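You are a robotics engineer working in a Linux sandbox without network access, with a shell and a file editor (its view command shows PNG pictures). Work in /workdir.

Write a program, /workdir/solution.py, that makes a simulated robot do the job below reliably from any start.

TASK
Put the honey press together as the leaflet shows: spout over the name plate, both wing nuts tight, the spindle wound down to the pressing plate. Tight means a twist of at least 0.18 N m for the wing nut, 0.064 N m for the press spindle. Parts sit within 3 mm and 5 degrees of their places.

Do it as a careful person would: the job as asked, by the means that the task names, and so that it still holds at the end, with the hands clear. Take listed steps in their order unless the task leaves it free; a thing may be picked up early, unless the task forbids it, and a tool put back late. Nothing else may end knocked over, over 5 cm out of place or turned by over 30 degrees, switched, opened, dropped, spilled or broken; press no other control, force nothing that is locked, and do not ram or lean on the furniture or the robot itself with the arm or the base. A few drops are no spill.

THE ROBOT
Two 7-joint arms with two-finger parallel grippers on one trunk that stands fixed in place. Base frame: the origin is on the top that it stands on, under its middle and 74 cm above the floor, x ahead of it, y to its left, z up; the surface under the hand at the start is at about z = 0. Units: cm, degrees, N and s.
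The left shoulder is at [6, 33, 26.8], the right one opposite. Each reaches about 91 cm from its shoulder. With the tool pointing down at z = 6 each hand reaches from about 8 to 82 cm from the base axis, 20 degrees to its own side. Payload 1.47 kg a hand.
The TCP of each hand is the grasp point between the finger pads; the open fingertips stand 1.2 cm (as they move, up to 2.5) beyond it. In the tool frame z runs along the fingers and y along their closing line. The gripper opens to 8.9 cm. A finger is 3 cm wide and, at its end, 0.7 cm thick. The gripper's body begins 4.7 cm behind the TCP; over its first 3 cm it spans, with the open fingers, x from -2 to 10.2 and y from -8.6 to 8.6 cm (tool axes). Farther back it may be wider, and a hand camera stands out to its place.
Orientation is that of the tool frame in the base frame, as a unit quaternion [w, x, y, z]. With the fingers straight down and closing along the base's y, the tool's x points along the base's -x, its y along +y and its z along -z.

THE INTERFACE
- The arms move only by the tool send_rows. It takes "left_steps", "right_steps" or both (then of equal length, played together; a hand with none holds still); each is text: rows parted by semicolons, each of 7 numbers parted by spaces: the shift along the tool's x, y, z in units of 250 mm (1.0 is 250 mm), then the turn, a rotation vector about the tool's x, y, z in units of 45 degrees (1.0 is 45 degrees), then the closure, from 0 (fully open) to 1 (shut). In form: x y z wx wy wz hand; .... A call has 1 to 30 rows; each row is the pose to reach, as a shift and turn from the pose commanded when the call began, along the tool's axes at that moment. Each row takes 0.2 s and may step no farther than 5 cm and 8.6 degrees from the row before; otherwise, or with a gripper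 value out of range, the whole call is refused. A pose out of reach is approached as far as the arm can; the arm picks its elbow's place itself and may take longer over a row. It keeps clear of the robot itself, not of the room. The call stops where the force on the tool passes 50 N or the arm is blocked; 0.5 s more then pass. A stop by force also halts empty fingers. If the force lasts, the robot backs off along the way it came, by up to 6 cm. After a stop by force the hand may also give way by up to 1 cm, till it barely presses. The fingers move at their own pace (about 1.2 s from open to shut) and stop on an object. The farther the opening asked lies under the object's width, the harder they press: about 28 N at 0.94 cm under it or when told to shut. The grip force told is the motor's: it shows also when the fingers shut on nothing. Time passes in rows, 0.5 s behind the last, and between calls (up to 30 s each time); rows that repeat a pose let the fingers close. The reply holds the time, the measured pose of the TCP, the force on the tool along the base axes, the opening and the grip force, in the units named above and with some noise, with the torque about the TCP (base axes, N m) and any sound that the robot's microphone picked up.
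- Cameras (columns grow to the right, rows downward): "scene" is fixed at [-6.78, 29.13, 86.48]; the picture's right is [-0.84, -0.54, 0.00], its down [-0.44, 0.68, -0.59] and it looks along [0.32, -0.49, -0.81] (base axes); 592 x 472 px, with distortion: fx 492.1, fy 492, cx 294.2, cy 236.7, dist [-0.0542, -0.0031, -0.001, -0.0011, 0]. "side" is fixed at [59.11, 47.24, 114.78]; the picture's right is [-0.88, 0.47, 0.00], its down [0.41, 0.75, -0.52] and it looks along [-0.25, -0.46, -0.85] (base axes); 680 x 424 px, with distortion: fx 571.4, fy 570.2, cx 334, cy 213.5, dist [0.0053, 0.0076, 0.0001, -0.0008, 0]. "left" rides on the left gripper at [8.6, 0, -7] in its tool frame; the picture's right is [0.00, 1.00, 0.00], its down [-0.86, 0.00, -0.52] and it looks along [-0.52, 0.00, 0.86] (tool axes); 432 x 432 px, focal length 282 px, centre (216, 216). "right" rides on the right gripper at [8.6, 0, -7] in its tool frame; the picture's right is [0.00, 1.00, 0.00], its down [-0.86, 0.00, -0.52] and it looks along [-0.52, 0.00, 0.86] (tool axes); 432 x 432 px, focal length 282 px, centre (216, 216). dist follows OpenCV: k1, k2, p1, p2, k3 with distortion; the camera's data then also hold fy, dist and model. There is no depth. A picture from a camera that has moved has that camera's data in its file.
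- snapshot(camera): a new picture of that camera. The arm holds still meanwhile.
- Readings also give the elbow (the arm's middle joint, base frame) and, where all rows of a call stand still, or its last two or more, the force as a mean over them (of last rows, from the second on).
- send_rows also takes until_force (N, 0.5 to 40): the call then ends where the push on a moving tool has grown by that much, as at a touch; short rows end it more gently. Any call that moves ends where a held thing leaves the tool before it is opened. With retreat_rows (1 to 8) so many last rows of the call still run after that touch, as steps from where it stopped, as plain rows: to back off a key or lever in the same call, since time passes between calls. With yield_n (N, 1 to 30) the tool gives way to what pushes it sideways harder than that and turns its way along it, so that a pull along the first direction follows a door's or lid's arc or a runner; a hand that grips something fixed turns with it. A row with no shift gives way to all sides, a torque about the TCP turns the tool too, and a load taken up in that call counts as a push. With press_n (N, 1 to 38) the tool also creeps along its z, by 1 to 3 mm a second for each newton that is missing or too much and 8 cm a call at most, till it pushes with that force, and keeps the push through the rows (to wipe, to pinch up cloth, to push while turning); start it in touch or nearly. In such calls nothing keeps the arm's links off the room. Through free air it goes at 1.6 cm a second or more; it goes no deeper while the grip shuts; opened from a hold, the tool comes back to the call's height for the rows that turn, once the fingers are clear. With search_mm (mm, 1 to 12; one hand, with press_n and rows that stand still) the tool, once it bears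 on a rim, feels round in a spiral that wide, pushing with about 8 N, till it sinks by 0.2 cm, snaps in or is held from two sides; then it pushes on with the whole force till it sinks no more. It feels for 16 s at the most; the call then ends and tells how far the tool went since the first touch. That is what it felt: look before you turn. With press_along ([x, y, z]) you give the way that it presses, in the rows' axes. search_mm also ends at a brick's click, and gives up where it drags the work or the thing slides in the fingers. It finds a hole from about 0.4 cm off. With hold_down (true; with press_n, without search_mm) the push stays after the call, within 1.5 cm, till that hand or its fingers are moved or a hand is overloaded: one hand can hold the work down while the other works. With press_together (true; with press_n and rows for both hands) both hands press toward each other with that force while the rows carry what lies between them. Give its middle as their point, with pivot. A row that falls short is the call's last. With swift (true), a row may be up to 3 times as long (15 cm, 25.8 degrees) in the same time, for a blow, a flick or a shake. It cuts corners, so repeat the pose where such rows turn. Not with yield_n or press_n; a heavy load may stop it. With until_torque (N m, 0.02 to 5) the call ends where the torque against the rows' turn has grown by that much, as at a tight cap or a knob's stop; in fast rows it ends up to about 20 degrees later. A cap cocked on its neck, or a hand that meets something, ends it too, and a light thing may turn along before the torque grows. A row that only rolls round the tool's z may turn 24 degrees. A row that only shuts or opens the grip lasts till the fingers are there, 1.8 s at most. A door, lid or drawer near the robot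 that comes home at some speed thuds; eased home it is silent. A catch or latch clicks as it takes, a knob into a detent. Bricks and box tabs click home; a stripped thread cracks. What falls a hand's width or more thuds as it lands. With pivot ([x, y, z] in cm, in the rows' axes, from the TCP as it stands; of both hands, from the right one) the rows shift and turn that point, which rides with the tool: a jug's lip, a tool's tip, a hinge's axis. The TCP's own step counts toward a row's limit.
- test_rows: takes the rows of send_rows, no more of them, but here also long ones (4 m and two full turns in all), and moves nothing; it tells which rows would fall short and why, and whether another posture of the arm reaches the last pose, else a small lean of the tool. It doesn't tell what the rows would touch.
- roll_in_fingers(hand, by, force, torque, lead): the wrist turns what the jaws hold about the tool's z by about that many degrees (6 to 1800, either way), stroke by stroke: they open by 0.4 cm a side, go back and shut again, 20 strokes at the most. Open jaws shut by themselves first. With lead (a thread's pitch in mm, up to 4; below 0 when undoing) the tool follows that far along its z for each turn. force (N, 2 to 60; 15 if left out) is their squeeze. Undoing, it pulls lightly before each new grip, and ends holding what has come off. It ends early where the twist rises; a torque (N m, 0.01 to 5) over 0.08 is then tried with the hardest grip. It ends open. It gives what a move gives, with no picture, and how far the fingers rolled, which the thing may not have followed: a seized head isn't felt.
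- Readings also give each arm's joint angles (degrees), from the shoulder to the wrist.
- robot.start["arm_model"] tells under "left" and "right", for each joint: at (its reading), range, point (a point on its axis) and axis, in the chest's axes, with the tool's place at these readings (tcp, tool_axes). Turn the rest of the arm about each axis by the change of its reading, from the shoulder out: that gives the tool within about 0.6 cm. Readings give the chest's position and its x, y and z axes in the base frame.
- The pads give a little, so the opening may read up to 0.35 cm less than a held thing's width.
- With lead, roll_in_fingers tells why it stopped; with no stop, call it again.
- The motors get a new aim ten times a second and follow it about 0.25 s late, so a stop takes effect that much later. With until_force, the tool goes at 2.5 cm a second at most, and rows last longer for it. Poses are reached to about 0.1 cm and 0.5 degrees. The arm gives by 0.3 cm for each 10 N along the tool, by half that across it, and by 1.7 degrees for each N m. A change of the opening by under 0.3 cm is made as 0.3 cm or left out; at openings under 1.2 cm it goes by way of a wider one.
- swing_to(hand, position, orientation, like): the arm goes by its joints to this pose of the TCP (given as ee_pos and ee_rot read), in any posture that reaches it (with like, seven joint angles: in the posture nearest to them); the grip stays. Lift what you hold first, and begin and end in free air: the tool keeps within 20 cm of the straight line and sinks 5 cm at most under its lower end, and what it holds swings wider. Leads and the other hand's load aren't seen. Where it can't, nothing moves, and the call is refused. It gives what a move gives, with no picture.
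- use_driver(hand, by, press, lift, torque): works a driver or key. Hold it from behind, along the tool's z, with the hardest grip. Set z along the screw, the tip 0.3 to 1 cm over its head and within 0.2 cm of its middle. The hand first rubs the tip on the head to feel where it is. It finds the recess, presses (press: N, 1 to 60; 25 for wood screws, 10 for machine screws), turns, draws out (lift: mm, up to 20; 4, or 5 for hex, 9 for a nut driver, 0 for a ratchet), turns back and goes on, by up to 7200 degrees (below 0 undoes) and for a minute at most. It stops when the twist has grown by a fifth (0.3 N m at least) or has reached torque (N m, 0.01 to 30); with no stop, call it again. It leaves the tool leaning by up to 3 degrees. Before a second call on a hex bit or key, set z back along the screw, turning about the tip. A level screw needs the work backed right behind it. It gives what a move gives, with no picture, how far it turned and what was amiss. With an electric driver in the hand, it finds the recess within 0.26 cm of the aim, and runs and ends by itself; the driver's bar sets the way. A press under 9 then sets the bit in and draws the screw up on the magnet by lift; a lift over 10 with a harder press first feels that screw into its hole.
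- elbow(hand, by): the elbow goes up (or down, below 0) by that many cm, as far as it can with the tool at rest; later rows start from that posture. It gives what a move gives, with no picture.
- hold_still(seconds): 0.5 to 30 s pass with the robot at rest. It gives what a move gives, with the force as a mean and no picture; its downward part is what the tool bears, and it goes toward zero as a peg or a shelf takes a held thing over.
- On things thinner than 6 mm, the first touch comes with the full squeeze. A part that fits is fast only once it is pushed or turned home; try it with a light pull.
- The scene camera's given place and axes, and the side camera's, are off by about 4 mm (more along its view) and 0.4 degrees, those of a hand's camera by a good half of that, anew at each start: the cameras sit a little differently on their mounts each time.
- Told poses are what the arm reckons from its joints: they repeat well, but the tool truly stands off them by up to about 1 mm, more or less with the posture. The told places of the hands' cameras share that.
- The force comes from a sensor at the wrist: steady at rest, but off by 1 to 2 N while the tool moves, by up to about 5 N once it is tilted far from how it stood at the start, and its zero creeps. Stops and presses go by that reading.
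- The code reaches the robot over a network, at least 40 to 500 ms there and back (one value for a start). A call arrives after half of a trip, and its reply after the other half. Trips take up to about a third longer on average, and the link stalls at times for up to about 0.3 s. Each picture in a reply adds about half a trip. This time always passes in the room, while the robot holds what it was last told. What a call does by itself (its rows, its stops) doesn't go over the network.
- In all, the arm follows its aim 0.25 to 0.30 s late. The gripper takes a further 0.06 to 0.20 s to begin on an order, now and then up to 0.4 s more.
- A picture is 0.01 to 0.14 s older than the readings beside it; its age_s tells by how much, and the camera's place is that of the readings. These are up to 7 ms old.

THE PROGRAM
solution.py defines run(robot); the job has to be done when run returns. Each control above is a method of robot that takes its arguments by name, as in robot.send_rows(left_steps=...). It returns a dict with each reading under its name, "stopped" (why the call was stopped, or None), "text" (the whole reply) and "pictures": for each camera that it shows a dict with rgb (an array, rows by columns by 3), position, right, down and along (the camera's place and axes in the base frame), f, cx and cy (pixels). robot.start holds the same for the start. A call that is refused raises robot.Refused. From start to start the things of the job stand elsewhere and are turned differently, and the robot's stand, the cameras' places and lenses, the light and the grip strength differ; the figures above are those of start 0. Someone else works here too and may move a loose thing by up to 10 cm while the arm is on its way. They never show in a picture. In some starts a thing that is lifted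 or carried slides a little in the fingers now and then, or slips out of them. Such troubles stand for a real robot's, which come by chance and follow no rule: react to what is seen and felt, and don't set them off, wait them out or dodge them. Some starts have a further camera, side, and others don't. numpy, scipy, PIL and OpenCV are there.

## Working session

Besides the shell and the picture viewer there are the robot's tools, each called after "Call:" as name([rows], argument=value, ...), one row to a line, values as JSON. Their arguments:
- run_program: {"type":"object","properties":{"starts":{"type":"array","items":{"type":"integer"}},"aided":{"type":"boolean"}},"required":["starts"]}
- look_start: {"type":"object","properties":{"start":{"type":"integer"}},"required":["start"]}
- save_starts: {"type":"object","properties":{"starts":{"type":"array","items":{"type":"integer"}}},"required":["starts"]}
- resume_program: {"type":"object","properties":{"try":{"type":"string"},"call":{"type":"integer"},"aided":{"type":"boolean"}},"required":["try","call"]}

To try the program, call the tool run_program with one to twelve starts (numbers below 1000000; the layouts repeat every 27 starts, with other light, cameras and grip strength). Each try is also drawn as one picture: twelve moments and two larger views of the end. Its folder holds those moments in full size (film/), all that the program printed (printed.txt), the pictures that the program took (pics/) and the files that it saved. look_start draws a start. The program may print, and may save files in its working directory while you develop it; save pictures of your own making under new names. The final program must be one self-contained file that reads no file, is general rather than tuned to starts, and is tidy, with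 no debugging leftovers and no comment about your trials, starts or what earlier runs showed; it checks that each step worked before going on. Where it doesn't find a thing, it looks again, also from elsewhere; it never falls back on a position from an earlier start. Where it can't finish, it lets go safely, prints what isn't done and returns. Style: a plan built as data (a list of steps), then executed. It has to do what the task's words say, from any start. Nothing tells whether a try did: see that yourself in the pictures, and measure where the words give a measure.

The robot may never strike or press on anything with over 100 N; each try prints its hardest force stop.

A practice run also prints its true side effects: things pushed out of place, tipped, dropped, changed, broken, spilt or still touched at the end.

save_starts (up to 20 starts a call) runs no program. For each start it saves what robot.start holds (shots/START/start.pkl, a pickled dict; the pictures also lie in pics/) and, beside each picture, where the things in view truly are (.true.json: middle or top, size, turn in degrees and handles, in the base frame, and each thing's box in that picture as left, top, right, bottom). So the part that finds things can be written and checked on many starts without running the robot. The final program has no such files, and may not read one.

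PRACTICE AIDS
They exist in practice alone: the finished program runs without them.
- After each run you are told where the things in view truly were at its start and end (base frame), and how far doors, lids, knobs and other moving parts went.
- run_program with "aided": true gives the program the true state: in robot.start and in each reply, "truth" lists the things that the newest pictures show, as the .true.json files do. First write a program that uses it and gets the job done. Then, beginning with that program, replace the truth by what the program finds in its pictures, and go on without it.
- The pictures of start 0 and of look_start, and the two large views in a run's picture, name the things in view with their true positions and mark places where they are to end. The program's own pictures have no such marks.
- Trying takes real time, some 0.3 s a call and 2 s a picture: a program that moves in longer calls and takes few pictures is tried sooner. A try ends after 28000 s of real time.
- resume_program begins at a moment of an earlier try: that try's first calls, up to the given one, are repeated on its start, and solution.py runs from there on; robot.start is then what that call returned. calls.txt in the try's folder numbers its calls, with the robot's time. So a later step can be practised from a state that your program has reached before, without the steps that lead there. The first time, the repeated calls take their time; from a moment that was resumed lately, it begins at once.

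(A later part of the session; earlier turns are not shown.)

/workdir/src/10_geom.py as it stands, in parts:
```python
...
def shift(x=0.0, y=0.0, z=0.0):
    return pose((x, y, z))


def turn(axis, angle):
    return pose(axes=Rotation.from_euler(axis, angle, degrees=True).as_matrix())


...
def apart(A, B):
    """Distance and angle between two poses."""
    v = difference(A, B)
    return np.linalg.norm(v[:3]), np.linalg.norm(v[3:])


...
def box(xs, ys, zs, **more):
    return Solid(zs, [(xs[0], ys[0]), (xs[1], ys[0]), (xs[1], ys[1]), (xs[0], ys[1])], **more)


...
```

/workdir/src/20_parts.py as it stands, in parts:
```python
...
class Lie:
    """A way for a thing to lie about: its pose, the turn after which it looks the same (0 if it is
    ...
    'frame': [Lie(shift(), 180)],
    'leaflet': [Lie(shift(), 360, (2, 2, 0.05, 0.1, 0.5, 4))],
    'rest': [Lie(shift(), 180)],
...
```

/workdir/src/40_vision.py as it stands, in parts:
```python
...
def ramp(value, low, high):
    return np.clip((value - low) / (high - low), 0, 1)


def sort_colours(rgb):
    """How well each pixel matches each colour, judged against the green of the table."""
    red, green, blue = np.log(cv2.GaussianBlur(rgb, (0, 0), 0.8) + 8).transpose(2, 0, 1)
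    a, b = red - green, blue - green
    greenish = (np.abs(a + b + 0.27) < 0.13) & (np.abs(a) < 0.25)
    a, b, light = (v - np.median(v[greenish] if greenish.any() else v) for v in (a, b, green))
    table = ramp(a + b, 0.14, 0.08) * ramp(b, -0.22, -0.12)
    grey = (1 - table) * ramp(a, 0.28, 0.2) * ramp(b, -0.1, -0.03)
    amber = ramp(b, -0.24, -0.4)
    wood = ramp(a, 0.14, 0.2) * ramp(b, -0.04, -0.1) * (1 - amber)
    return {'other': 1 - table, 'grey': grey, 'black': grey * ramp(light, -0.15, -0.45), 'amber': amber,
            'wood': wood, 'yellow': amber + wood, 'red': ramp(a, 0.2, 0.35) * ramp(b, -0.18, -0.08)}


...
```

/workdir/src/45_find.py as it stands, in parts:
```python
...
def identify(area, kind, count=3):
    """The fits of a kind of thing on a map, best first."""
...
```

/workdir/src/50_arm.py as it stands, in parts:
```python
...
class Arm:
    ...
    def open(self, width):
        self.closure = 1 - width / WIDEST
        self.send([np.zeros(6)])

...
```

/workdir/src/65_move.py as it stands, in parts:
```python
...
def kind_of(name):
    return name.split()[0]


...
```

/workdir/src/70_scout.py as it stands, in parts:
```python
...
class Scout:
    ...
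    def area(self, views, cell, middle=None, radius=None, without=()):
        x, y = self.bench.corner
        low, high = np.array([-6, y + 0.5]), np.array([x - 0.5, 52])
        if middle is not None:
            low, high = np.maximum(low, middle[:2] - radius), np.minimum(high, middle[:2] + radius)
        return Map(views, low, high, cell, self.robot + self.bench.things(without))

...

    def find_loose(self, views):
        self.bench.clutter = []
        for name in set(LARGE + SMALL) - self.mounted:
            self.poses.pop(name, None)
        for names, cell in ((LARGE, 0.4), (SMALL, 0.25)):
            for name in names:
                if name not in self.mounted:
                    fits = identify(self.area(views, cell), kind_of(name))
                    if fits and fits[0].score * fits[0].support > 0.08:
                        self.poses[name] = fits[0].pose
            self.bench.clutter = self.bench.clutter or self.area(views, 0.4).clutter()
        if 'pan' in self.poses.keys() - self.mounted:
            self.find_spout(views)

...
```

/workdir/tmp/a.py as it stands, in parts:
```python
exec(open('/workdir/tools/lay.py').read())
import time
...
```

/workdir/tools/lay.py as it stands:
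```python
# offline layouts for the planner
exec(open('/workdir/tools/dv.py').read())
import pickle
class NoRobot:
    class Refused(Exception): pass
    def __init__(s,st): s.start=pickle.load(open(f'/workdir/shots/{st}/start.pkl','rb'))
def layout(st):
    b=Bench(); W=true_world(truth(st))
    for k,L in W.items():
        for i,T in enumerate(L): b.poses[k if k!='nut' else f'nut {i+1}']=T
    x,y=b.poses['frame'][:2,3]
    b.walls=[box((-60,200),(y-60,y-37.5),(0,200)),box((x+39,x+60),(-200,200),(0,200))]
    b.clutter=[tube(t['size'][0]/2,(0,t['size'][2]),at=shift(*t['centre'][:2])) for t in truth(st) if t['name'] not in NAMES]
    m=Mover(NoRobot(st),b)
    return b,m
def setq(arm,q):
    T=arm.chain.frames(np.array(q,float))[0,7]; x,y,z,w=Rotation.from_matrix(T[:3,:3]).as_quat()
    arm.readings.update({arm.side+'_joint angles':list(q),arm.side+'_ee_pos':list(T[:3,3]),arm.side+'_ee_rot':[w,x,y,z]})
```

View /workdir/start0/pics/000_side.png

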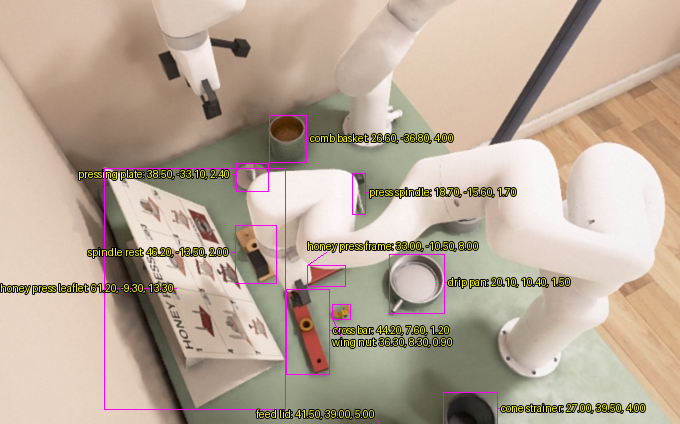

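```bash
cd /workdir && cat dev/ex7.py dev/ex8.py dev/ex5.py; cat tools/summ.py; python3 tools/summ.py | cut -c1-260
```

```text
def roll(arm, angle, step=20, **o):
    n = math.ceil(abs(angle) / step)
    return arm.send([np.r_[0, 0, 0, 0, 0, angle * k / n] for k in range(1, n + 1)], **o)
def lying_grips(tilts):
    G = []
    for az in (0, 180):
        for t in tilts:
            G.append(Grip(turn('x', -90) @ pinch((0, -1.9, 0), az, t, 0.7, 4.0), 4.0, 5.4, abs(t) / 20))
    return G
def profile(R, stop, n=14, d=3):
    h0 = heading(R.tool)
    for k in range(n):
        r = roll(R, d); a = R.reading('ft_torque')[2]; R.rest(0.5); print('   turned %.1f' % wrap(h0 - heading(R.tool)), a, R.reading('ft_torque')[2], R.reading('force'), R.opening)
        if abs(R.reading('ft_torque')[2]) > stop: break
def run(robot):
    patch(robot)
    s = Aided(robot); R, L, P = s.R, s.L, s.b.poses
    s.refresh(('scene', 'right'))
    P['nut 2'] = standing(33, -18.3, 15.1, -61); P['nut 1'] = standing(31.7, 8.8, .9, 45) @ turn('x', 90) @ shift(z=-1.1)
    F = P['frame']
    R.move(shift(z=-0.3) @ R.tool)
    for k in range(4):
        R.open(6.2); roll(R, -180); R.open(0)
        T0 = R.tool; r = roll(R, 180, step=10, press_n=2, until_torque=0.06)
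        print('stroke', k, difference(T0, R.tool), 'j7', R.joints[6]); s.refresh(['right'], 'turned'); s.show('spindle')
        if r['stopped']: break
    s.r.quiet = True
    R.rest(); print('after', R.reading('ft_torque'))
    profile(R, 0.25); s.refresh(['right'], 'turned'); s.show('spindle', 'plate', 'bar')
    s.r.quiet = False
    R.open(6.6); R.move(shift(z=6) @ R.tool)
    # nut 2
    R.open(5.2)
    N = P['nut 2'] = standing(33, -18.3, 15.1, -61)
    at = [pinch((0, 0, 1.9), a, 0, 1.0, 4.0) for a in (0, 180)]
    route = s.m.go(R, [Route([shift(z=8) @ N @ a, N @ a, N @ a @ turn('z', 60), N @ a @ turn('z', 120)]) for a in at], (4, 5.2), ['nut 2', 'spindle'])
    R.move(route.corners[1], step=1); R.open(0); R.rest()
    r = roll(R, 120, step=5, until_torque=0.15); print(difference(route.corners[1], R.tool))
    s.r.quiet = True
    R.rest(); print('after', R.reading('ft_torque'))
    profile(R, 0.5); s.refresh(['right'], 'turned'); s.show('nut 2', 'bar', 'frame')
    s.r.quiet = False
    R.open(5.2); R.move(shift(z=10) @ R.tool)
    # stand nut 1 up
    grips = [g for g in lying_grips([0]) if (inverse(g.at)[:3, 2] @ [1, 0, 0]) > 0.5]
    g = s.take(R, 'nut 1', grips, lift=8)
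    at = inverse(R.load)
    ends = [standing(30, 12, 0, a) @ turn('x', t) for a in range(0, 360, 20) for t in (25, -25)]
    ends = [shift(z=0.9 * math.sin(math.radians(25))) @ E for E in ends]
    route = s.m.go(R, [Route([shift(z=5) @ E @ at, shift(z=0.1) @ E @ at], 0, E) for E in ends], (4.0, 5.4))
    print('tilt', 180 - lean(route.corners[0]), route.posture, route.cost)
    R.move(shift(z=0.6) @ route.corners[1], step=1); s.refresh(['right'], 'over'); s.show('nut 1')
    R.glide(shift(z=-0.5) @ route.corners[1], step=0.08, until_force=2); R.rest()
    s.refresh(['right'], 'down'); s.show('nut 1')
    R.open(5.4); R.held = None; R.rest()
    s.refresh(['right'], 'open'); s.show('nut 1')
    R.move(shift(z=6) @ R.tool, step=1)
    s.refresh(['right'], 'up'); s.show('nut 1')
    print('CALLS', s.r.n)

def roll(arm, angle, step=20, **o):
    n = math.ceil(abs(angle) / step)
    return arm.send([np.r_[0, 0, 0, 0, 0, angle * k / n] for k in range(1, n + 1)], **o)
def run(robot):
    patch(robot)
    s = Aided(robot); R, L, P = s.R, s.L, s.b.poses
    s.refresh(('scene', 'right'))
    P['nut 2'] = standing(44.2, -28.7, 0.8, 172); P['nut 1'] = standing(31.7, 8.8, .9, 45) @ turn('x', 90) @ shift(z=-1.1)
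    F = P['frame']
    s.r.quiet = True
    def trial(name, E, at, off, tilt=0, depth=1.0, search=False):
        G = shift(*off) @ E @ turn('x', tilt)
        R.move(shift(z=0.5) @ G @ at, step=1); R.rest(); R.move(shift(z=0.3) @ G @ at, step=1); R.rest(); f0 = R.reading('force')
        R.glide(shift(z=-depth) @ G @ at, step=0.06, until_force=4); R.rest()
        print('OFF', off, 'tilt', tilt, 'at', (R.tool @ R.load)[:3, 3] - E[:3, 3], 'F', R.reading('force') - f0)
        if search:
            r = R.send([np.zeros(6)] * 2, press_n=6, search_mm=4); R.rest()
            print('  searched', (R.tool @ R.load)[:3, 3] - E[:3, 3], 'F', R.reading('force') - f0)
        s.refresh(['right'], 'on'); s.show(name)
        R.glide(shift(z=1.0) @ G @ at, step=0.1, until_force=6); R.rest()
        print('  lifted', (R.tool @ R.load)[:3, 3] - E[:3, 3], 'F', R.reading('force') - f0)
        s.refresh(['right'], 'off'); s.show(name)
    grips = [Grip(pinch((0, 0, 1.9), a, 0, 1.0, 4.0), 4.0, 5.2) for a in (0, 180)]
    g = s.take(R, 'nut 2', grips)
    at = inverse(R.load)
    ends = [F @ standing(0, -POST, STUD_TOP, a) for a in range(0, 360, 90)]
    route = s.m.go(R, [Route([shift(z=3) @ E @ at, shift(z=-1.1) @ E @ at, shift(z=-1.1) @ E @ at @ turn('z', 90), shift(z=-1.1) @ E @ at @ turn('z', 180)], 0, E) for E in ends], (4.0, 5.2))
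    E = route.grip; print('E', heading(E), 'tool', heading(E @ at))
    for off in [(0.3, 0), (0, 0.3), (0.2, 0), (0, 0.2), (0.12, 0), (0, 0.12), (0, 0)]: trial('nut 2', E, at, off)
    trial('nut 2', E, at, (0.3, 0), search=True)
    trial('nut 2', E, at, (0, 0.3), search=True)
    R.move(shift(z=0.3) @ E @ at, step=1); R.glide(shift(z=-1) @ E @ at, step=0.06, until_force=4); R.rest()
    R.open(5.2); R.held = None; R.move(shift(z=6) @ R.tool, step=1); s.refresh(['right'], 'free'); s.show('nut 2')
    g = s.take(R, 'spindle', upright_grips('spindle'), lift=CARRY + 0.5)
    at = inverse(R.load)
    ends = [F @ standing(0, 0.1, 15.9, a) for a in range(0, 360, 90)]
    route = s.m.go(R, [Route([shift(z=3) @ E @ at, shift(z=-1) @ E @ at], 0, E) for E in ends], (4.0, 6.6))
    E = route.grip; print('E', heading(E), 'tool', heading(E @ at))
    for off in [(0.4, 0), (0.25, 0), (0, 0.25), (0.15, 0), (0, 0)]: trial('spindle', E, at, off)
    trial('spindle', E, at, (0, 0), tilt=4)
    trial('spindle', E, at, (0, 0), tilt=8)
    trial('spindle', E, at, (0.4, 0), search=True)
    R.move(shift(z=0.3) @ E @ at, step=1); R.glide(shift(z=-1) @ E @ at, step=0.06, until_force=4); R.rest()
    R.open(6.6); R.held = None; R.rest(2); s.refresh(['right'], 'free'); s.show('spindle'); R.move(shift(z=6) @ R.tool, step=1); R.rest(2); s.refresh(['right'], 'free'); s.show('spindle')
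    print('CALLS', s.r.n)

def roll(arm, angle, step=20, **o):
    n = math.ceil(abs(angle) / step)
    return arm.send([np.r_[0, 0, 0, 0, 0, angle * k / n] for k in range(1, n + 1)], **o)
def run(robot):
    patch(robot)
    s = Aided(robot); R, L, P = s.R, s.L, s.b.poses
    s.refresh(('scene', 'right', 'side') if 0 else ('scene', 'right'))
    print({k: (T[:3, 3], round(heading(T)), round(lean(T))) for k, T in P.items()})
    for k in range(3): R.send([np.zeros(6)])
    for k in range(3): R.rest()
    for d in (.1, .1, .1, -.1, -.1, -.1): R.send([np.r_[d, 0, 0, 0, 0, 0]])
    P['nut 2'] = standing(44.2, -28.7, 0.8, 172); P['nut 1'] = standing(31.7, 8.8, .9, 45) @ turn('x', 90) @ shift(z=-1.1)
    F = P['frame']
    grips = [Grip(pinch((0, 0, 1.9), a, 0, 1.0, 4.0), 4.0, 5.2) for a in (0, 180)]
    g = s.take(R, 'nut 2', grips)
    at = inverse(R.load)
    ends = [F @ standing(0, -POST, STUD_TOP, a) for a in range(0, 360, 30)]
    route = s.m.go(R, [Route([shift(z=3) @ E @ at, shift(z=-1.1) @ E @ at, shift(z=-1.1) @ E @ at @ turn('z', 90), shift(z=-1.1) @ E @ at @ turn('z', 180)], 0, E) for E in ends], (4.0, 5.2))
    E = route.grip
    R.move(shift(z=0.6) @ E @ at, step=1)
    s.refresh(['right'], 'over_nut'); s.show('nut 2')
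    R.glide(shift(z=-1.2) @ E @ at, step=0.08, until_force=3); R.rest()
    s.refresh(['right'], 'on_nut'); s.show('nut 2')
    print('nut z', (R.tool @ R.load)[:3, 3])
    for k in range(14):
        T0 = R.tool
        r = roll(R, 180, press_n=3, until_torque=0.12)
        if k < 2 or r['stopped']: print(r['text'])
        print('stroke', k, difference(T0, R.tool), 'j7', R.joints[6])
        s.refresh(['right'], 'turned'); s.show('nut 2')
        if r['stopped']: break
        R.open(5.2); roll(R, -180); R.open(0)
    R.rest()
    print('CALLS', s.r.n)
import json,glob,pickle,sys
for s in range(27):
    th={}
    for f in glob.glob(f'shots/{s}/pics/*.true.json'):
        for t in json.load(open(f))['things']:
            th[(t['name'],tuple(t['centre']))]=t
    st=pickle.load(open(f'shots/{s}/start.pkl','rb'))
    print('==',s,list(st['pictures']),'L',st['left_ee_pos'],'R',st['right_ee_pos'],'chest',st['chest position'], 'scene',st['pictures']['scene']['position'])
    for k in sorted(th):
        t=th[k]; print('   %-20s'%t['name'],t['centre'],t['size'],t['yaw'],t['tilt'])
== 0 ['scene', 'right', 'left', 'side'] L [45.96, 5.5, 22.7] R [44.49, -33.61, 31.57] chest [-0.0, 0.01, 26.8] scene [-6.78 29.13 86.48]
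   comb basket          [26.6, -36.8, 4.0] [8.6, 8.6, 8.0] 175.0 0
   cone strainer        [27.0, 39.5, 4.0] [9.4, 9.4, 8.0] -90.0 0
   cross bar            [44.2, 7.6, 1.2] [19.4, 3.0, 2.4] 81.0 0
   drip pan             [20.1, 10.4, 1.5] [11.6, 14.6, 3.0] 114.0 0
   feed lid             [41.5, 39.0, 5.0] [12.5, 12.5, 10.0] 90.0 0
   honey press frame    [33.0, -10.5, 8.0] [20.0, 13.5, 16.0] -90.0 0
   honey press leaflet  [61.2, -9.3, 13.3] [42.0, 19.3, 26.5] -89.0 0
   press spindle        [18.7, -15.6, 1.7] [5.0, 5.0, 9.2] 1.0 75
   pressing plate       [38.5, -33.1, 2.4] [7.8, 7.8, 4.8] -133.0 0
   spindle rest         [46.2, -13.5, 2.0] [14.0, 4.4, 4.0] -90.0 0
   wing nut             [36.3, 8.3, 0.9] [4.0, 1.8, 2.2] -5.0 90
   wing nut             [38.0, -23.3, 0.9] [4.0, 1.8, 2.2] -21.0 90
== 1 ['scene', 'right', 'left', 'side'] L [45.39, 9.06, 26.06] R [42.5, -31.21, 34.05] chest [-0.01, -0.02, 26.81] scene [ 10.39 165.8  140.76]
   comb basket          [17.5, -26.3, 4.0] [8.6, 8.6, 8.0] 115.0 0
   cone strainer        [27.0, 39.5, 4.0] [9.4, 9.4, 8.0] -90.0 0
   cross bar            [44.4, 10.2, 1.2] [19.4, 3.0, 2.4] -88.0 0
   drip pan             [29.4, 21.9, 1.5] [11.6, 14.6, 3.0] -161.0 0
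   feed lid             [41.5, 39.0, 5.0] [12.5, 12.5, 10.0] 90.0 0
   honey press frame    [33.0, -10.5, 8.0] [20.0, 13.5, 16.0] -90.0 0
   honey press leaflet  [60.8, 0.0, 13.3] [42.0, 19.3, 26.5] -90.0 0
   press spindle        [44.9, -23.8, 5.4] [5.0, 5.0, 9.2] 82.0 0
   pressing plate       [36.5, -39.2, 2.4] [7.8, 7.8, 4.8] -166.0 0
   spindle rest         [44.9, -23.8, 2.0] [14.0, 4.4, 4.0] -98.0 0
   wing nut             [31.7, 8.8, 0.9] [4.0, 1.8, 2.2] 45.0 90
   wing nut             [44.2, -28.7, 1.9] [4.0, 1.8, 2.2] 172.0 0
== 2 ['scene', 'right', 'left', 'side'] L [46.27, 0.89, 31.68] R [44.16, -36.95, 34.76] chest [-0.02, 0.0, 26.8] scene [-11.24  29.96  87.66]
   comb basket          [14.4, -20.7, 4.0] [8.6, 8.6, 8.0] 2.0 0
   cross bar            [37.0, 13.9, 1.2] [19.4, 3.0, 2.4] 85.0 0
   drip pan             [19.6, 10.3, 1.5] [11.6, 14.6, 3.0] 168.0 0
   honey press frame    [33.0, -10.5, 8.0] [20.0, 13.5, 16.0] -90.0 0
   honey press leaflet  [61.9, -10.5, 13.3] [42.0, 19.3, 26.5] -90.0 0
   press spindle        [46.1, -5.5, 2.0] [5.0, 5.0, 9.2] -145.0 81
   pressing plate       [28.7, -32.6, 2.4] [7.8, 7.8, 4.8] 28.0 0
   spindle rest         [46.2, -13.5, 2.0] [14.0, 4.4, 4.0] -90.0 0
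   wing nut             [38.5, -29.0, 0.9] [4.0, 1.8, 2.2] 145.0 90
   wing nut             [46.3, -31.4, 0.9] [4.0, 1.8, 2.2] -131.0 90
== 3 ['scene', 'right', 'left', 'side'] L [46.05, -4.61, 22.72] R [28.4, -36.58, 27.32] chest [-0.0, -0.01, 26.79] scene [-19.64  26.62  89.09]
   comb basket          [15.4, -20.8, 4.0] [8.6, 8.6, 8.0] -151.0 0
   cross bar            [46.0, 7.2, 1.2] [19.4, 3.0, 2.4] -82.0 0
   drip pan             [15.7, 8.6, 1.5] [11.6, 14.6, 3.0] 112.0 0
   honey press frame    [33.0, -10.5, 8.0] [20.0, 13.5, 16.0] -90.0 0
   honey press leaflet  [61.9, -10.5, 13.3] [42.0, 19.3, 26.5] -90.0 0
   press spindle        [44.8, -12.8, 5.4] [5.0, 5.0, 9.2] 89.0 0
   pressing plate       [46.6, -38.2, 2.4] [7.8, 7.8, 4.8] 160.0 0
   spindle rest         [44.8, -12.8, 2.0] [14.0, 4.4, 4.0] -91.0 0
   wing nut             [35.1, -40.8, 0.9] [4.0, 1.8, 2.2] 107.0 90
   wing nut             [37.9, -28.9, 0.9] [4.0, 1.8, 2.2] 147.0 90
== 4 ['scene', 'right', 'left', 'side'] L [54.52, 2.21, 26.38] R [45.23, -40.22, 27.9] chest [-0.01, -0.0, 26.8] scene [51.3  59.41 67.18]
   comb basket          [28.7, -29.9, 4.0] [8.6, 8.6, 8.0] -37.0 0
   cross bar            [45.3, 11.9, 1.2] [19.4, 3.0, 2.4] 80.0 0
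   drip pan             [24.6, 16.5, 1.5] [11.6, 14.6, 3.0] -138.0 0
   honey press frame    [33.0, -10.5, 8.0] [20.0, 13.5, 16.0] -90.0 0
   honey press leaflet  [61.9, -10.5, 13.3] [42.0, 19.3, 26.5] -90.0 0
   press spindle        [49.9, -9.7, 1.6] [5.0, 5.0, 9.2] 4.0 75
   pressing plate       [41.3, -36.4, 2.4] [7.8, 7.8, 4.8] 161.0 0
   spindle rest         [44.8, -14.6, 2.0] [14.0, 4.4, 4.0] -89.0 0
   wing nut             [19.2, -11.2, 0.9] [4.0, 1.8, 2.2] 67.0 90
   wing nut             [44.9, -27.6, 0.9] [4.0, 1.8, 2.2] -41.0 90
== 5 ['scene', 'right', 'left', 'side'] L [43.27, 16.38, 28.43] R [42.13, -19.16, 26.7] chest [-0.0, 0.01, 26.81] scene [21.02 56.15 74.47]
   comb basket          [26.6, -29.6, 4.0] [8.6, 8.6, 8.0] -146.0 0
   cone strainer        [27.0, 39.5, 4.0] [9.4, 9.4, 8.0] -90.0 0
   cross bar            [47.5, 11.6, 1.2] [19.4, 3.0, 2.4] -86.0 0
   drip pan             [31.6, 18.0, 1.5] [11.6, 14.6, 3.0] -89.0 0
   feed lid             [41.5, 39.0, 5.0] [12.5, 12.5, 10.0] 90.0 0
   honey press frame    [33.0, -10.5, 8.0] [20.0, 13.5, 16.0] -90.0 0
   honey press leaflet  [61.9, -10.5, 13.3] [42.0, 19.3, 26.5] -90.0 0
   press spindle        [24.4, 2.9, 1.7] [5.0, 5.0, 9.2] -102.0 75
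   pressing plate       [42.5, -31.1, 2.4] [7.8, 7.8, 4.8] 71.0 0
   spindle rest         [46.9, -9.1, 2.0] [14.0, 4.4, 4.0] -77.0 0
   wing nut             [45.8, -4.3, 1.9] [4.0, 1.8, 2.2] -167.0 0
   wing nut             [45.9, -12.4, 1.7] [4.0, 1.8, 2.2] -17.0 90
== 6 ['scene', 'right', 'left', 'side'] L [46.25, 1.56, 26.26] R [43.43, -40.9, 32.17] chest [0.0, -0.0, 26.8] scene [39.85 61.95 71.75]
   comb basket          [26.8, -39.9, 4.0] [8.6, 8.6, 8.0] 32.0 0
   cross bar            [46.2, 12.5, 1.2] [19.4, 3.0, 2.4] 94.0 0
   drip pan             [18.6, 15.1, 1.5] [11.6, 14.6, 3.0] -142.0 0
   feed lid             [41.5, 39.0, 5.0] [12.5, 12.5, 10.0] 90.0 0
   honey press frame    [33.0, -10.5, 8.0] [20.0, 13.5, 16.0] -90.0 0
   honey press leaflet  [61.1, -2.9, 13.3] [42.0, 19.3, 26.5] -89.0 0
   press spindle        [33.0, -28.2, 1.7] [5.0, 5.0, 9.2] -47.0 75
   pressing plate       [44.8, -27.1, 2.4] [7.8, 7.8, 4.8] -78.0 0
   spindle rest         [46.2, -13.5, 2.0] [14.0, 4.4, 4.0] -90.0 0
   wing nut             [23.1, -9.9, 0.9] [4.0, 1.8, 2.2] 87.0 90
   wing nut             [57.7, -35.9, 0.9] [4.0, 1.8, 2.2] 125.0 90
== 7 ['scene', 'right', 'left', 'side'] L [46.31, -0.38, 32.51] R [32.91, -39.02, 31.5] chest [-0.01, 0.02, 26.79] scene [55.06 87.57 80.68]
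   comb basket          [16.6, -22.8, 4.0] [8.6, 8.6, 8.0] -115.0 0
< truncated lines 238-281 >
....8, 4.8] -27.0 0
   spindle rest         [41.1, -23.1, 2.0] [14.0, 4.4, 4.0] -94.0 0
   wing nut             [15.9, -27.8, 0.9] [4.0, 1.8, 2.2] -92.0 90
   wing nut             [43.0, -9.3, 0.9] [4.0, 1.8, 2.2] -78.0 90
== 11 ['scene', 'right', 'left', 'side'] L [38.86, 4.89, 30.06] R [46.19, -35.88, 32.64] chest [0.02, 0.01, 26.81] scene [39.18 53.64 72.3 ]
   comb basket          [18.7, -23.0, 4.0] [8.6, 8.6, 8.0] 168.0 0
   cone strainer        [27.0, 39.5, 4.0] [9.4, 9.4, 8.0] -90.0 0
   cross bar            [43.3, 11.7, 1.2] [19.4, 3.0, 2.4] -92.0 0
   drip pan             [24.8, 11.0, 1.5] [11.6, 14.6, 3.0] -85.0 0
   feed lid             [41.5, 39.0, 5.0] [12.5, 12.5, 10.0] 90.0 0
   honey press frame    [33.0, -10.5, 8.0] [20.0, 13.5, 16.0] -90.0 0
   honey press leaflet  [61.1, -9.2, 13.3] [42.0, 19.3, 26.5] -90.0 0
   press spindle        [45.5, -11.3, 5.4] [5.0, 5.0, 9.2] 92.0 0
   pressing plate       [44.8, -27.6, 2.4] [7.8, 7.8, 4.8] -81.0 0
   spindle rest         [45.5, -11.3, 2.0] [14.0, 4.4, 4.0] -88.0 0
   wing nut             [20.8, -5.2, 0.9] [4.0, 1.8, 2.2] -67.0 90
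   wing nut             [33.1, -39.5, 0.9] [4.0, 1.8, 2.2] -116.0 90
== 12 ['scene', 'right', 'left', 'side'] L [46.24, -1.52, 34.08] R [37.32, -39.74, 35.7] chest [-0.02, 0.01, 26.79] scene [22.49 68.   69.53]
   comb basket          [23.6, -40.9, 4.0] [8.6, 8.6, 8.0] -68.0 0
   cross bar            [14.3, -8.6, 1.2] [19.4, 3.0, 2.4] -85.0 0
   drip pan             [15.0, 18.3, 1.5] [11.6, 14.6, 3.0] -110.0 0
   honey press frame    [28.0, -15.5, 8.0] [20.0, 13.5, 16.0] -90.0 0
   honey press leaflet  [56.0, -16.9, 13.3] [42.0, 19.3, 26.5] -90.0 0
   press spindle        [37.7, 3.1, 1.7] [5.0, 5.0, 9.2] 117.0 75
   pressing plate       [38.0, -34.9, 2.4] [7.8, 7.8, 4.8] -99.0 0
   spindle rest         [41.2, -18.5, 2.0] [14.0, 4.4, 4.0] -90.0 0
   wing nut             [11.3, -23.4, 0.9] [4.0, 1.8, 2.2] 24.0 90
   wing nut             [47.1, -43.1, 0.9] [4.0, 1.8, 2.2] -17.0 90
== 13 ['scene', 'right', 'left', 'side'] L [46.26, -0.27, 27.56] R [43.38, -33.04, 27.55] chest [-0.01, -0.02, 26.8] scene [-10.72  35.18  66.71]
   comb basket          [15.9, -50.1, 4.0] [8.6, 8.6, 8.0] 59.0 0
   cone strainer        [22.0, 24.5, 4.0] [9.4, 9.4, 8.0] -90.0 0
   cross bar            [42.7, -8.3, 1.2] [19.4, 3.0, 2.4] -81.0 0
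   drip pan             [21.2, 2.2, 1.5] [11.6, 14.6, 3.0] -86.0 0
   feed lid             [36.5, 24.0, 5.0] [12.5, 12.5, 10.0] 90.0 0
   honey press frame    [28.0, -25.5, 8.0] [20.0, 13.5, 16.0] -90.0 0
   honey press leaflet  [56.9, -25.5, 13.3] [42.0, 19.3, 26.5] -90.0 0
   press spindle        [42.1, -28.1, 5.4] [5.0, 5.0, 9.2] 89.0 0
   pressing plate       [31.6, -48.2, 2.4] [7.8, 7.8, 4.8] -119.0 0
   spindle rest         [42.1, -28.1, 2.0] [14.0, 4.4, 4.0] -91.0 0
   wing nut             [17.9, -28.1, 0.9] [4.0, 1.8, 2.2] -88.0 90
   wing nut             [41.5, -39.8, 0.9] [4.0, 1.8, 2.2] 167.0 90
== 14 ['scene', 'right', 'left', 'side'] L [38.74, -5.61, 32.12] R [54.96, -33.09, 21.63] chest [0.01, -0.0, 26.79] scene [-23.99  33.14 113.7 ]
   comb basket          [12.6, -19.2, 4.0] [8.6, 8.6, 8.0] -40.0 0
   cone strainer        [22.0, 24.5, 4.0] [9.4, 9.4, 8.0] -90.0 0
   cross bar            [39.8, -2.1, 1.2] [19.4, 3.0, 2.4] -97.0 0
   drip pan             [22.7, 5.3, 1.5] [11.6, 14.6, 3.0] 31.0 0
   feed lid             [36.5, 24.0, 5.0] [12.5, 12.5, 10.0] 90.0 0
   honey press frame    [28.0, -25.5, 8.0] [20.0, 13.5, 16.0] -90.0 0
   honey press leaflet  [56.9, -25.5, 13.3] [42.0, 19.3, 26.5] -90.0 0
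   press spindle        [42.3, -26.6, 5.4] [5.0, 5.0, 9.2] 93.0 0
   pressing plate       [35.8, -47.9, 2.4] [7.8, 7.8, 4.8] 18.0 0
   spindle rest         [42.3, -26.6, 2.0] [14.0, 4.4, 4.0] -87.0 0
   wing nut             [40.6, -38.2, 0.9] [4.0, 1.8, 2.2] -46.0 90
   wing nut             [41.6, -18.6, 0.9] [4.0, 1.8, 2.2] -77.0 90
== 15 ['scene', 'right', 'left', 'side'] L [46.2, -3.53, 22.79] R [25.43, -38.68, 29.17] chest [0.01, 0.01, 26.81] scene [18.88 59.15 65.23]
   comb basket          [27.5, -38.7, 4.0] [8.6, 8.6, 8.0] -144.0 0
   cross bar            [43.3, 9.2, 1.2] [19.4, 3.0, 2.4] -78.0 0
   drip pan             [17.0, -2.8, 1.5] [11.6, 14.6, 3.0] -180.0 0
   feed lid             [41.5, 34.0, 5.0] [12.5, 12.5, 10.0] 90.0 0
   honey press frame    [33.0, -15.5, 8.0] [20.0, 13.5, 16.0] -90.0 0
   honey press leaflet  [61.9, -15.5, 13.3] [42.0, 19.3, 26.5] -90.0 0
   press spindle        [48.1, -18.9, 5.4] [5.0, 5.0, 9.2] 89.0 0
   pressing plate       [40.6, -39.5, 2.4] [7.8, 7.8, 4.8] -85.0 0
   spindle rest         [48.1, -18.9, 2.0] [14.0, 4.4, 4.0] -91.0 0
   wing nut             [18.6, -16.8, 0.9] [4.0, 1.8, 2.2] -43.0 90
   wing nut             [46.5, -29.6, 0.9] [4.0, 1.8, 2.2] -52.0 90
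== 16 ['scene', 'right', 'left', 'side'] L [38.46, 7.5, 32.99] R [40.09, -32.27, 26.18] chest [-0.0, 0.0, 26.8] scene [51.63 31.94 86.81]
   comb basket          [26.2, -28.7, 4.0] [8.6, 8.6, 8.0] -38.0 0
   cone strainer        [27.0, 39.5, 4.0] [9.4, 9.4, 8.0] -90.0 0
   cross bar            [42.9, 11.0, 1.2] [19.4, 3.0, 2.4] -95.0 0
   drip pan             [18.3, 12.1, 1.5] [11.6, 14.6, 3.0] -78.0 0
   feed lid             [41.5, 39.0, 5.0] [12.5, 12.5, 10.0] 90.0 0
   honey press frame    [33.0, -10.5, 8.0] [20.0, 13.5, 16.0] -90.0 0
   honey press leaflet  [61.9, -10.5, 13.3] [42.0, 19.3, 26.5] -90.0 0
   press spindle        [44.1, -16.4, 2.0] [5.0, 5.0, 9.2] -167.0 69
   pressing plate       [40.2, -30.7, 2.4] [7.8, 7.8, 4.8] -153.0 0
   spindle rest         [46.2, -13.5, 2.0] [14.0, 4.4, 4.0] -90.0 0
   wing nut             [46.3, -4.5, 0.9] [4.0, 1.8, 2.2] -97.0 90
   wing nut             [49.0, 6.7, 0.9] [4.0, 1.8, 2.2] -82.0 90
== 17 ['scene', 'right', 'left', 'side'] L [46.25, -1.06, 32.3] R [25.17, -38.84, 33.65] chest [-0.0, 0.01, 26.8] scene [-23.24  32.92  67.98]
   comb basket          [18.5, -44.1, 4.0] [8.6, 8.6, 8.0] -109.0 0
   cross bar            [45.5, -1.9, 1.2] [19.4, 3.0, 2.4] -83.0 0
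   drip pan             [14.7, -7.0, 1.5] [11.6, 14.6, 3.0] -156.0 0
   feed lid             [41.5, 29.0, 5.0] [12.5, 12.5, 10.0] 90.0 0
   honey press frame    [33.0, -20.5, 8.0] [20.0, 13.5, 16.0] -90.0 0
   honey press leaflet  [60.5, -19.5, 13.3] [42.0, 19.3, 26.5] -90.0 0
   press spindle        [44.5, -24.4, 5.4] [5.0, 5.0, 9.2] 96.0 0
   pressing plate       [38.4, -39.8, 2.4] [7.8, 7.8, 4.8] -152.0 0
   spindle rest         [44.5, -24.4, 2.0] [14.0, 4.4, 4.0] -84.0 0
   wing nut             [32.5, -5.5, 0.9] [4.0, 1.8, 2.2] 84.0 90
   wing nut             [44.1, -31.1, 1.7] [4.0, 1.8, 2.2] 4.0 90
== 18 ['scene', 'right', 'left', 'side'] L [38.52, 7.07, 33.79] R [40.7, -28.32, 28.65] chest [-0.01, 0.01, 26.79] scene [31.91 55.91 79.43]
   comb basket          [35.3, -38.0, 4.0] [8.6, 8.6, 8.0] -72.0 0
   cross bar            [37.6, 20.1, 1.2] [19.4, 3.0, 2.4] 90.0 0
   drip pan             [18.1, 12.7, 1.5] [11.6, 14.6, 3.0] 142.0 0
   feed lid             [41.5, 39.0, 5.0] [12.5, 12.5, 10.0] 90.0 0
   honey press frame    [33.0, -10.5, 8.0] [20.0, 13.5, 16.0] -90.0 0
   honey press leaflet  [61.9, -10.5, 13.3] [42.0, 19.3, 26.5] -90.0 0
   press spindle        [42.4, 4.3, 1.7] [5.0, 5.0, 9.2] 146.0 75
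   pressing plate       [14.7, -12.7, 2.4] [7.8, 7.8, 4.8] -8.0 0
   spindle rest         [46.2, -13.5, 2.0] [14.0, 4.4, 4.0] -90.0 0
   wing nut             [20.5, -4.1, 0.9] [4.0, 1.8, 2.2] -3.0 90
   wing nut             [28.2, -25.5, 0.9] [4.0, 1.8, 2.2] -153.0 90
== 19 ['scene', 'right', 'left', 'side'] L [38.63, -6.44, 33.36] R [35.33, -47.43, 35.75] chest [-0.0, 0.02, 26.8] scene [-22.42  30.02  69.21]
   comb basket          [19.2, -46.0, 4.0] [8.6, 8.6, 8.0] 133.0 0
   cone strainer        [27.0, 24.5, 4.0] [9.4, 9.4, 8.0] -90.0 0
   cross bar            [47.6, -2.2, 1.2] [19.4, 3.0, 2.4] -82.0 0
   drip pan             [18.9, -2.9, 1.5] [11.6, 14.6, 3.0] 7.0 0
   feed lid             [41.5, 24.0, 5.0] [12.5, 12.5, 10.0] 90.0 0
   honey press frame    [33.0, -25.5, 8.0] [20.0, 13.5, 16.0] -90.0 0
   honey press leaflet  [61.9, -25.5, 13.3] [42.0, 19.3, 26.5] -90.0 0
   press spindle        [44.6, -28.8, 5.4] [5.0, 5.0, 9.2] 83.0 0
   pressing plate       [33.0, -48.1, 2.4] [7.8, 7.8, 4.8] -136.0 0
   spindle rest         [44.6, -28.8, 2.0] [14.0, 4.4, 4.0] -97.0 0
   wing nut             [20.6, -25.7, 0.9] [4.0, 1.8, 2.2] -139.0 90
   wing nut             [45.2, -23.8, 1.9] [4.0, 1.8, 2.2] 173.0 0
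== 20 ['scene', 'right', 'left', 'side'] L [50.42, -0.57, 30.98] R [31.18, -34.16, 30.4] chest [-0.0, -0.0, 26.79] scene [35.96 61.56 73.41]
   comb basket          [25.0, -34.3, 4.0] [8.6, 8.6, 8.0] 75.0 0
   cross bar            [37.2, 19.2, 1.2] [19.4, 3.0, 2.4] 107.0 0
   drip pan             [17.4, 11.4, 1.5] [11.6, 14.6, 3.0] -22.0 0
   honey press frame    [33.0, -10.5, 8.0] [20.0, 13.5, 16.0] -90.0 0
   honey press leaflet  [61.2, -14.7, 13.3] [42.0, 19.3, 26.5] -90.0 0
   press spindle        [13.5, -20.0, 1.7] [5.0, 5.0, 9.2] -104.0 75
   pressing plate       [37.9, -36.3, 2.4] [7.8, 7.8, 4.8] 92.0 0
   spindle rest         [47.5, -9.9, 2.0] [14.0, 4.4, 4.0] -91.0 0
   wing nut             [30.4, -24.6, 0.9] [4.0, 1.8, 2.2] -37.0 90
   wing nut             [45.7, -3.8, 1.7] [4.0, 1.8, 2.2] -41.0 90
== 21 ['scene', 'right', 'left', 'side'] L [45.25, 9.71, 26.56] R [39.84, -23.59, 30.82] chest [-0.01, -0.01, 26.8] scene [17.54 57.72 69.33]
   comb basket          [14.9, -17.9, 4.0] [8.6, 8.6, 8.0] -8.0 0
   cone strainer        [27.0, 39.5, 4.0] [9.4, 9.4, 8.0] -90.0 0
   cross bar            [45.4, 9.6, 1.2] [19.4, 3.0, 2.4] -93.0 0
   drip pan             [32.7, 18.2, 1.5] [11.6, 14.6, 3.0] 15.0 0
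   feed lid             [41.5, 39.0, 5.0] [12.5, 12.5, 10.0] 90.0 0
   honey press frame    [33.0, -10.5, 8.0] [20.0, 13.5, 16.0] -90.0 0
   honey press leaflet  [61.8, -8.8, 13.3] [42.0, 19.3, 26.5] -90.0 0
   press spindle        [43.9, -14.6, 5.4] [5.0, 5.0, 9.2] 93.0 0
   pressing plate       [40.4, -29.1, 2.4] [7.8, 7.8, 4.8] -116.0 0
   spindle rest         [43.9, -14.6, 2.0] [14.0, 4.4, 4.0] -87.0 0
   wing nut             [31.2, -41.3, 0.9] [4.0, 1.8, 2.2] 132.0 90
   wing nut             [47.3, -3.9, 0.9] [4.0, 1.8, 2.2] 77.0 90
== 22 ['scene', 'right', 'left', 'side'] L [48.88, -2.84, 31.11] R [33.12, -46.34, 25.67] chest [-0.01, -0.0, 26.79] scene [-4.03 26.9  81.53]
   comb basket          [27.1, -50.7, 4.0] [8.6, 8.6, 8.0] 89.0 0
   cone strainer        [27.0, 24.5, 4.0] [9.4, 9.4, 8.0] -90.0 0
   cross bar            [45.1, 0.3, 1.2] [19.4, 3.0, 2.4] -93.0 0
   drip pan             [29.5, 4.8, 1.5] [11.6, 14.6, 3.0] -71.0 0
   feed lid             [41.5, 24.0, 5.0] [12.5, 12.5, 10.0] 90.0 0
   honey press frame    [33.0, -25.5, 8.0] [20.0, 13.5, 16.0] -90.0 0
   honey press leaflet  [60.6, -30.4, 13.3] [42.0, 19.3, 26.5] -90.0 0
   press spindle        [44.3, -27.5, 5.4] [5.0, 5.0, 9.2] 84.0 0
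   pressing plate       [39.9, -52.3, 2.4] [7.8, 7.8, 4.8] -11.0 0
   spindle rest         [44.3, -27.5, 2.0] [14.0, 4.4, 4.0] -96.0 0
   wing nut             [36.8, -40.0, 0.9] [4.0, 1.8, 2.2] -165.0 90
   wing nut             [42.6, -42.7, 0.9] [4.0, 1.8, 2.2] -87.0 90
== 23 ['scene', 'right', 'left', 'side'] L [46.21, -2.18, 27.05] R [39.43, -40.23, 35.61] chest [0.01, -0.0, 26.79] scene [41.97 58.34 64.56]
   comb basket          [19.4, -35.6, 4.0] [8.6, 8.6, 8.0] -165.0 0
   cross bar            [36.5, 6.3, 1.2] [19.4, 3.0, 2.4] -109.0 0
   drip pan             [19.6, 12.2, 1.5] [11.6, 14.6, 3.0] -134.0 0
   feed lid             [36.5, 34.0, 5.0] [12.5, 12.5, 10.0] 90.0 0
   honey press frame    [28.0, -15.5, 8.0] [20.0, 13.5, 16.0] -90.0 0
   honey press leaflet  [56.9, -15.5, 13.3] [42.0, 19.3, 26.5] -90.0 0
   press spindle        [41.0, -15.6, 5.4] [5.0, 5.0, 9.2] 86.0 0
   pressing plate       [36.7, -40.4, 2.4] [7.8, 7.8, 4.8] -165.0 0
   spindle rest         [41.0, -15.6, 2.0] [14.0, 4.4, 4.0] -94.0 0
   wing nut             [21.8, -1.5, 0.9] [4.0, 1.8, 2.2] 153.0 90
   wing nut             [41.8, -31.5, 0.9] [4.0, 1.8, 2.2] 167.0 90
== 24 ['scene', 'right', 'left', 'side'] L [38.44, 7.54, 30.87] R [39.26, -24.56, 30.94] chest [-0.01, -0.02, 26.79] scene [ 44.25  81.17 107.01]
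   comb basket          [15.7, -22.2, 4.0] [8.6, 8.6, 8.0] 81.0 0
   cone strainer        [27.0, 39.5, 4.0] [9.4, 9.4, 8.0] -90.0 0
   cross bar            [44.5, 17.4, 1.2] [19.4, 3.0, 2.4] -105.0 0
   drip pan             [21.0, 10.5, 1.5] [11.6, 14.6, 3.0] -35.0 0
   feed lid             [41.5, 39.0, 5.0] [12.5, 12.5, 10.0] 90.0 0
   honey press frame    [33.0, -10.5, 8.0] [20.0, 13.5, 16.0] -90.0 0
   honey press leaflet  [61.9, -10.5, 13.3] [42.0, 19.3, 26.5] -90.0 0
   press spindle        [45.6, -19.4, 1.9] [5.0, 5.0, 9.2] -178.0 80
   pressing plate       [40.1, -30.5, 2.4] [7.8, 7.8, 4.8] -174.0 0
   spindle rest         [46.2, -13.5, 2.0] [14.0, 4.4, 4.0] -90.0 0
   wing nut             [33.8, 5.6, 0.9] [4.0, 1.8, 2.2] 159.0 90
   wing nut             [48.6, -34.8, 0.9] [4.0, 1.8, 2.2] -157.0 90
== 25 ['scene', 'right', 'left', 'side'] L [49.4, -2.9, 25.5] R [35.66, -53.21, 35.67] chest [-0.0, -0.0, 26.8] scene [-10.85  24.35  80.63]
   comb basket          [23.5, -60.1, 4.0] [8.6, 8.6, 8.0] 23.0 0
   cone strainer        [27.0, 19.5, 4.0] [9.4, 9.4, 8.0] -90.0 0
   cross bar            [39.1, -4.9, 1.2] [19.4, 3.0, 2.4] -111.0 0
   drip pan             [12.9, -15.0, 1.5] [11.6, 14.6, 3.0] -58.0 0
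   feed lid             [41.5, 19.0, 5.0] [12.5, 12.5, 10.0] 90.0 0
   honey press frame    [33.0, -30.5, 8.0] [20.0, 13.5, 16.0] -90.0 0
   honey press leaflet  [61.9, -30.5, 13.3] [42.0, 19.3, 26.5] -90.0 0
   press spindle        [44.9, -29.5, 2.1] [5.0, 5.0, 9.2] 146.0 68
   pressing plate       [39.4, -58.0, 2.4] [7.8, 7.8, 4.8] -137.0 0
   spindle rest         [47.1, -37.0, 2.0] [14.0, 4.4, 4.0] -79.0 0
   wing nut             [38.0, -47.4, 0.9] [4.0, 1.8, 2.2] -22.0 90
   wing nut             [48.6, -8.5, 0.9] [4.0, 1.8, 2.2] 77.0 90
== 26 ['scene', 'right', 'left', 'side'] L [38.67, -6.11, 34.05] R [15.29, -60.88, 34.46] chest [-0.01, 0.01, 26.8] scene [-0.89 22.82 86.92]
   comb basket          [27.4, -50.7, 4.0] [8.6, 8.6, 8.0] 28.0 0
   cone strainer        [27.0, 19.5, 4.0] [9.4, 9.4, 8.0] -90.0 0
   cross bar            [47.2, -0.9, 1.2] [19.4, 3.0, 2.4] -151.0 0
   drip pan             [14.1, -14.6, 1.5] [11.6, 14.6, 3.0] -104.0 0
   feed lid             [41.5, 19.0, 5.0] [12.5, 12.5, 10.0] 90.0 0
   honey press frame    [33.0, -30.5, 8.0] [20.0, 13.5, 16.0] -90.0 0
   honey press leaflet  [61.9, -30.5, 13.3] [42.0, 19.3, 26.5] -90.0 0
   press spindle        [46.0, -23.9, 5.4] [5.0, 5.0, 9.2] 75.0 0
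   pressing plate       [42.5, -59.0, 2.4] [7.8, 7.8, 4.8] 164.0 0
   spindle rest         [46.0, -23.9, 2.0] [14.0, 4.4, 4.0] -105.0 0
   wing nut             [21.6, -39.0, 0.9] [4.0, 1.8, 2.2] 72.0 90
   wing nut             [42.2, -50.3, 0.9] [4.0, 1.8, 2.2] 175.0 90
```

```bash
cd /workdir && python3 - <<'E'
import re
def sub(f,a,b):
    s=open(f).read(); assert a in s,(f,a); open(f,'w').write(s.replace(a,b))
sub('src/40_vision.py',"table = ramp(a + b, 0.14, 0.08) * ramp(b, -0.22, -0.12)","table = ramp(a + b, 0.14, 0.08) * ramp(b, -0.22, -0.12) * ramp(np.exp(red) - 8, 248, 238)")
sub('src/20_parts.py',"'leaflet': [Lie(shift(), 360, (2, 2, 0.05, 0.1, 0.5, 4))]","'leaflet': [Lie(turn('z', -30), 60, (2, 2, 0.05, 0.1, 0.5, 4))]")
sub('src/70_scout.py',"np.array([-6, y + 0.5])","np.array([1, y + 0.5])")
sub('src/70_scout.py',"""                    fits = identify(self.area(views, cell), kind_of(name))
                    if fits and fits[0].score * fits[0].support > 0.08:
                        self.poses[name] = fits[0].pose
""","""                    fits = [fit for fit in identify(self.area(views, cell), kind_of(name)) if merit(fit) > 0.06]
                    if fits:
                        self.poses[name] = max(fits, key=merit).pose
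""")
sub('src/70_scout.py',"""    def find_loose(self, views):
""","""    def find_loose(self, views):
        def merit(fit):
            return fit.score * fit.support / (1 + (apart(fit.pose, self.poses['frame'])[0] / 60) ** 2)

""")
sub('tools/lay.py',"b.walls=[box((-60,200),(y-60,y-37.5),(0,200)),box((x+39,x+60),(-200,200),(0,200))]","b.corner=np.array([x+39.5,y-37.5])")
E
export OMP_NUM_THREADS=1; (python3 tmp/a.py 0 > tmp/d1.txt 2>&1 & python3 tmp/a.py 1 > tmp/d2.txt 2>&1; wait); cat tmp/d1.txt tmp/d2.txt | cut -c1-230
```

```text
27 6s wall 39.4 -37.5 dm [-0.09 -0.06  0.15  0.07  0.21 -0.05] fra 0.28 lea 0.15 -0 res 0.22 bas 0.18 pan 0.27 1 pla 0.14 bar 0.21 spi 0.28 nut 0.18 nut 0.40 clutter 10 [[7.0, 16.0, 6], [5.0, 22.0, 4]]
32 6s wall 39.8 -37.5 dm [-0.02 -0.    0.   -0.05  0.05 -0.02] fra 0.02 lea 0.12 -0 res 0.06 bas 0.05 pan 0.06 -0 pla 0.06 bar 0.04 spi 0.06 nut 0.06 nut 0.05 clutter 6 [[4.0, 21.0, 3]]
31 6s wall 40.2 -37.9 dm [ 0.02 -0.02 -0.09 -0.24 -0.03  0.01] fra 0.10 lea 0.15 0 res 0.13 bas 0.11 pan 0.20 -1 pla 0.12 bar 0.13 spi 0.18 nut 0.09 nut 0.25 clutter 6 [[3.0, 21.0, 3]]
35 7s wall 39.8 -37.5 dm [-0.03  0.08 -0.05  0.05  0.08 -0.18] fra 0.10 lea 0.08 0 res 0.14 bas 0.10 pan 0.11 0 pla 0.12 bar 0.15 spi 0.05 nut 0.17 nut 0.14 clutter 7 []
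37 7s wall 40.0 -37.7 dm [-0.04 -0.05  0.1  -0.03  0.08 -0.06] fra 0.11 lea 0.19 -0 res 0.09 bas 0.12 pan 0.12 -1 pla 0.08 bar 0.09 spi 0.17 nut 0.15 nut 0.08 clutter 6 []
41 7s wall 39.6 -37.3 dm [-0.02 -0.02  0.01 -0.1   0.04  0.07] fra 0.05 lea 0.17 0 res 0.03 bas 0.07 pan 0.08 -2 pla 0.09 bar 0.09 spi 0.05 nut 0.10 nut 0.06 clutter 11 [[3.0, 11.0, 3]]
47 6s wall 39.8 -37.5 dm [-0.01 -0.04  0.04 -0.05  0.02 -0.13] fra 0.06 lea 0.11 0 res 0.11 bas 0.03 pan 0.04 -0 pla 0.06 bar 0.08 spi 0.11 nut 0.05 nut 0.18 clutter 6 [[4.0, 20.0, 3]]
52 7s wall 40.2 -37.5 dm [-0.02 -0.08  0.13 -0.08  0.04  0.07] fra 0.20 lea 0.36 -0 res 0.16 bas 0.10 pan 0.22 1 pla 0.16 bar 0.19 spi 0.19 nut 0.20 nut 0.32 clutter 11 []
29 6s wall 39.8 -37.5 dm [ 0.01  0.01 -0.01 -0.05 -0.07  0.07] fra 0.06 lea 0.10 0 res 0.05 bas 0.04 pan 0.09 -2 pla 0.04 bar 0.02 spi 0.13 nut 0.11 nut 0.11 clutter 6 [[4.0, 19.0, 4]]
30 6s wall 40.2 -37.5 dm [-0.06 -0.    0.04 -0.01  0.12 -0.07] fra 0.06 lea 0.11 0 res 0.09 bas 0.09 pan 0.07 1 pla 0.15 bar 0.08 spi 0.07 nut 0.09 nut 0.14 clutter 3 []
34 7s wall 39.8 -37.7 dm [-0.06 -0.09  0.13 -0.08  0.09 -0.02] fra 0.14 lea 0.14 0 res 0.14 bas 0.17 pan 0.11 2 pla 0.11 bar 0.07 spi 0.08 nut 0.15 nut 0.18 clutter 7 []
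36 6s wall 39.0 -37.7 dm [ 0.01  0.03  0.07  0.05 -0.02 -0.05] fra 0.12 lea 0.19 -0 res 0.11 bas 0.15 pan 0.04 -1 pla 0.24 bar 0.10 spi 0.19 nut 0.23 nut 0.11 clutter 4 []
39 7s wall 40.0 -37.7 dm [ 0.03  0.04 -0.    0.05 -0.07 -0.05] fra 0.04 lea 0.26 0 res 0.07 bas 0.04 pan 0.10 -1 pla 0.05 bar 0.10 spi 0.06 nut 0.08 nut 0.05 clutter 10 [[3.0, 22.0, 3]]
44 7s wall 39.8 -37.5 dm [-0.05  0.04 -0.04 -0.02  0.08 -0.09] fra 0.19 lea 0.19 0 res 0.24 bas 0.12 pan 0.13 -1 pla 0.18 bar 0.24 spi 0.23 nut 0.22 nut 0.23 clutter 9 [[3.0, 19.0, 3]]
51 6s wall 40.2 -37.5 dm [ 0.01 -0.02  0.1   0.01 -0.02  0.01] fra 0.12 lea 0.08 0 res 0.11 bas 0.09 pan 0.06 -2 pla 0.12 bar 0.07 spi 0.27 nut 0.14 nut 0.18 clutter 4 []
```

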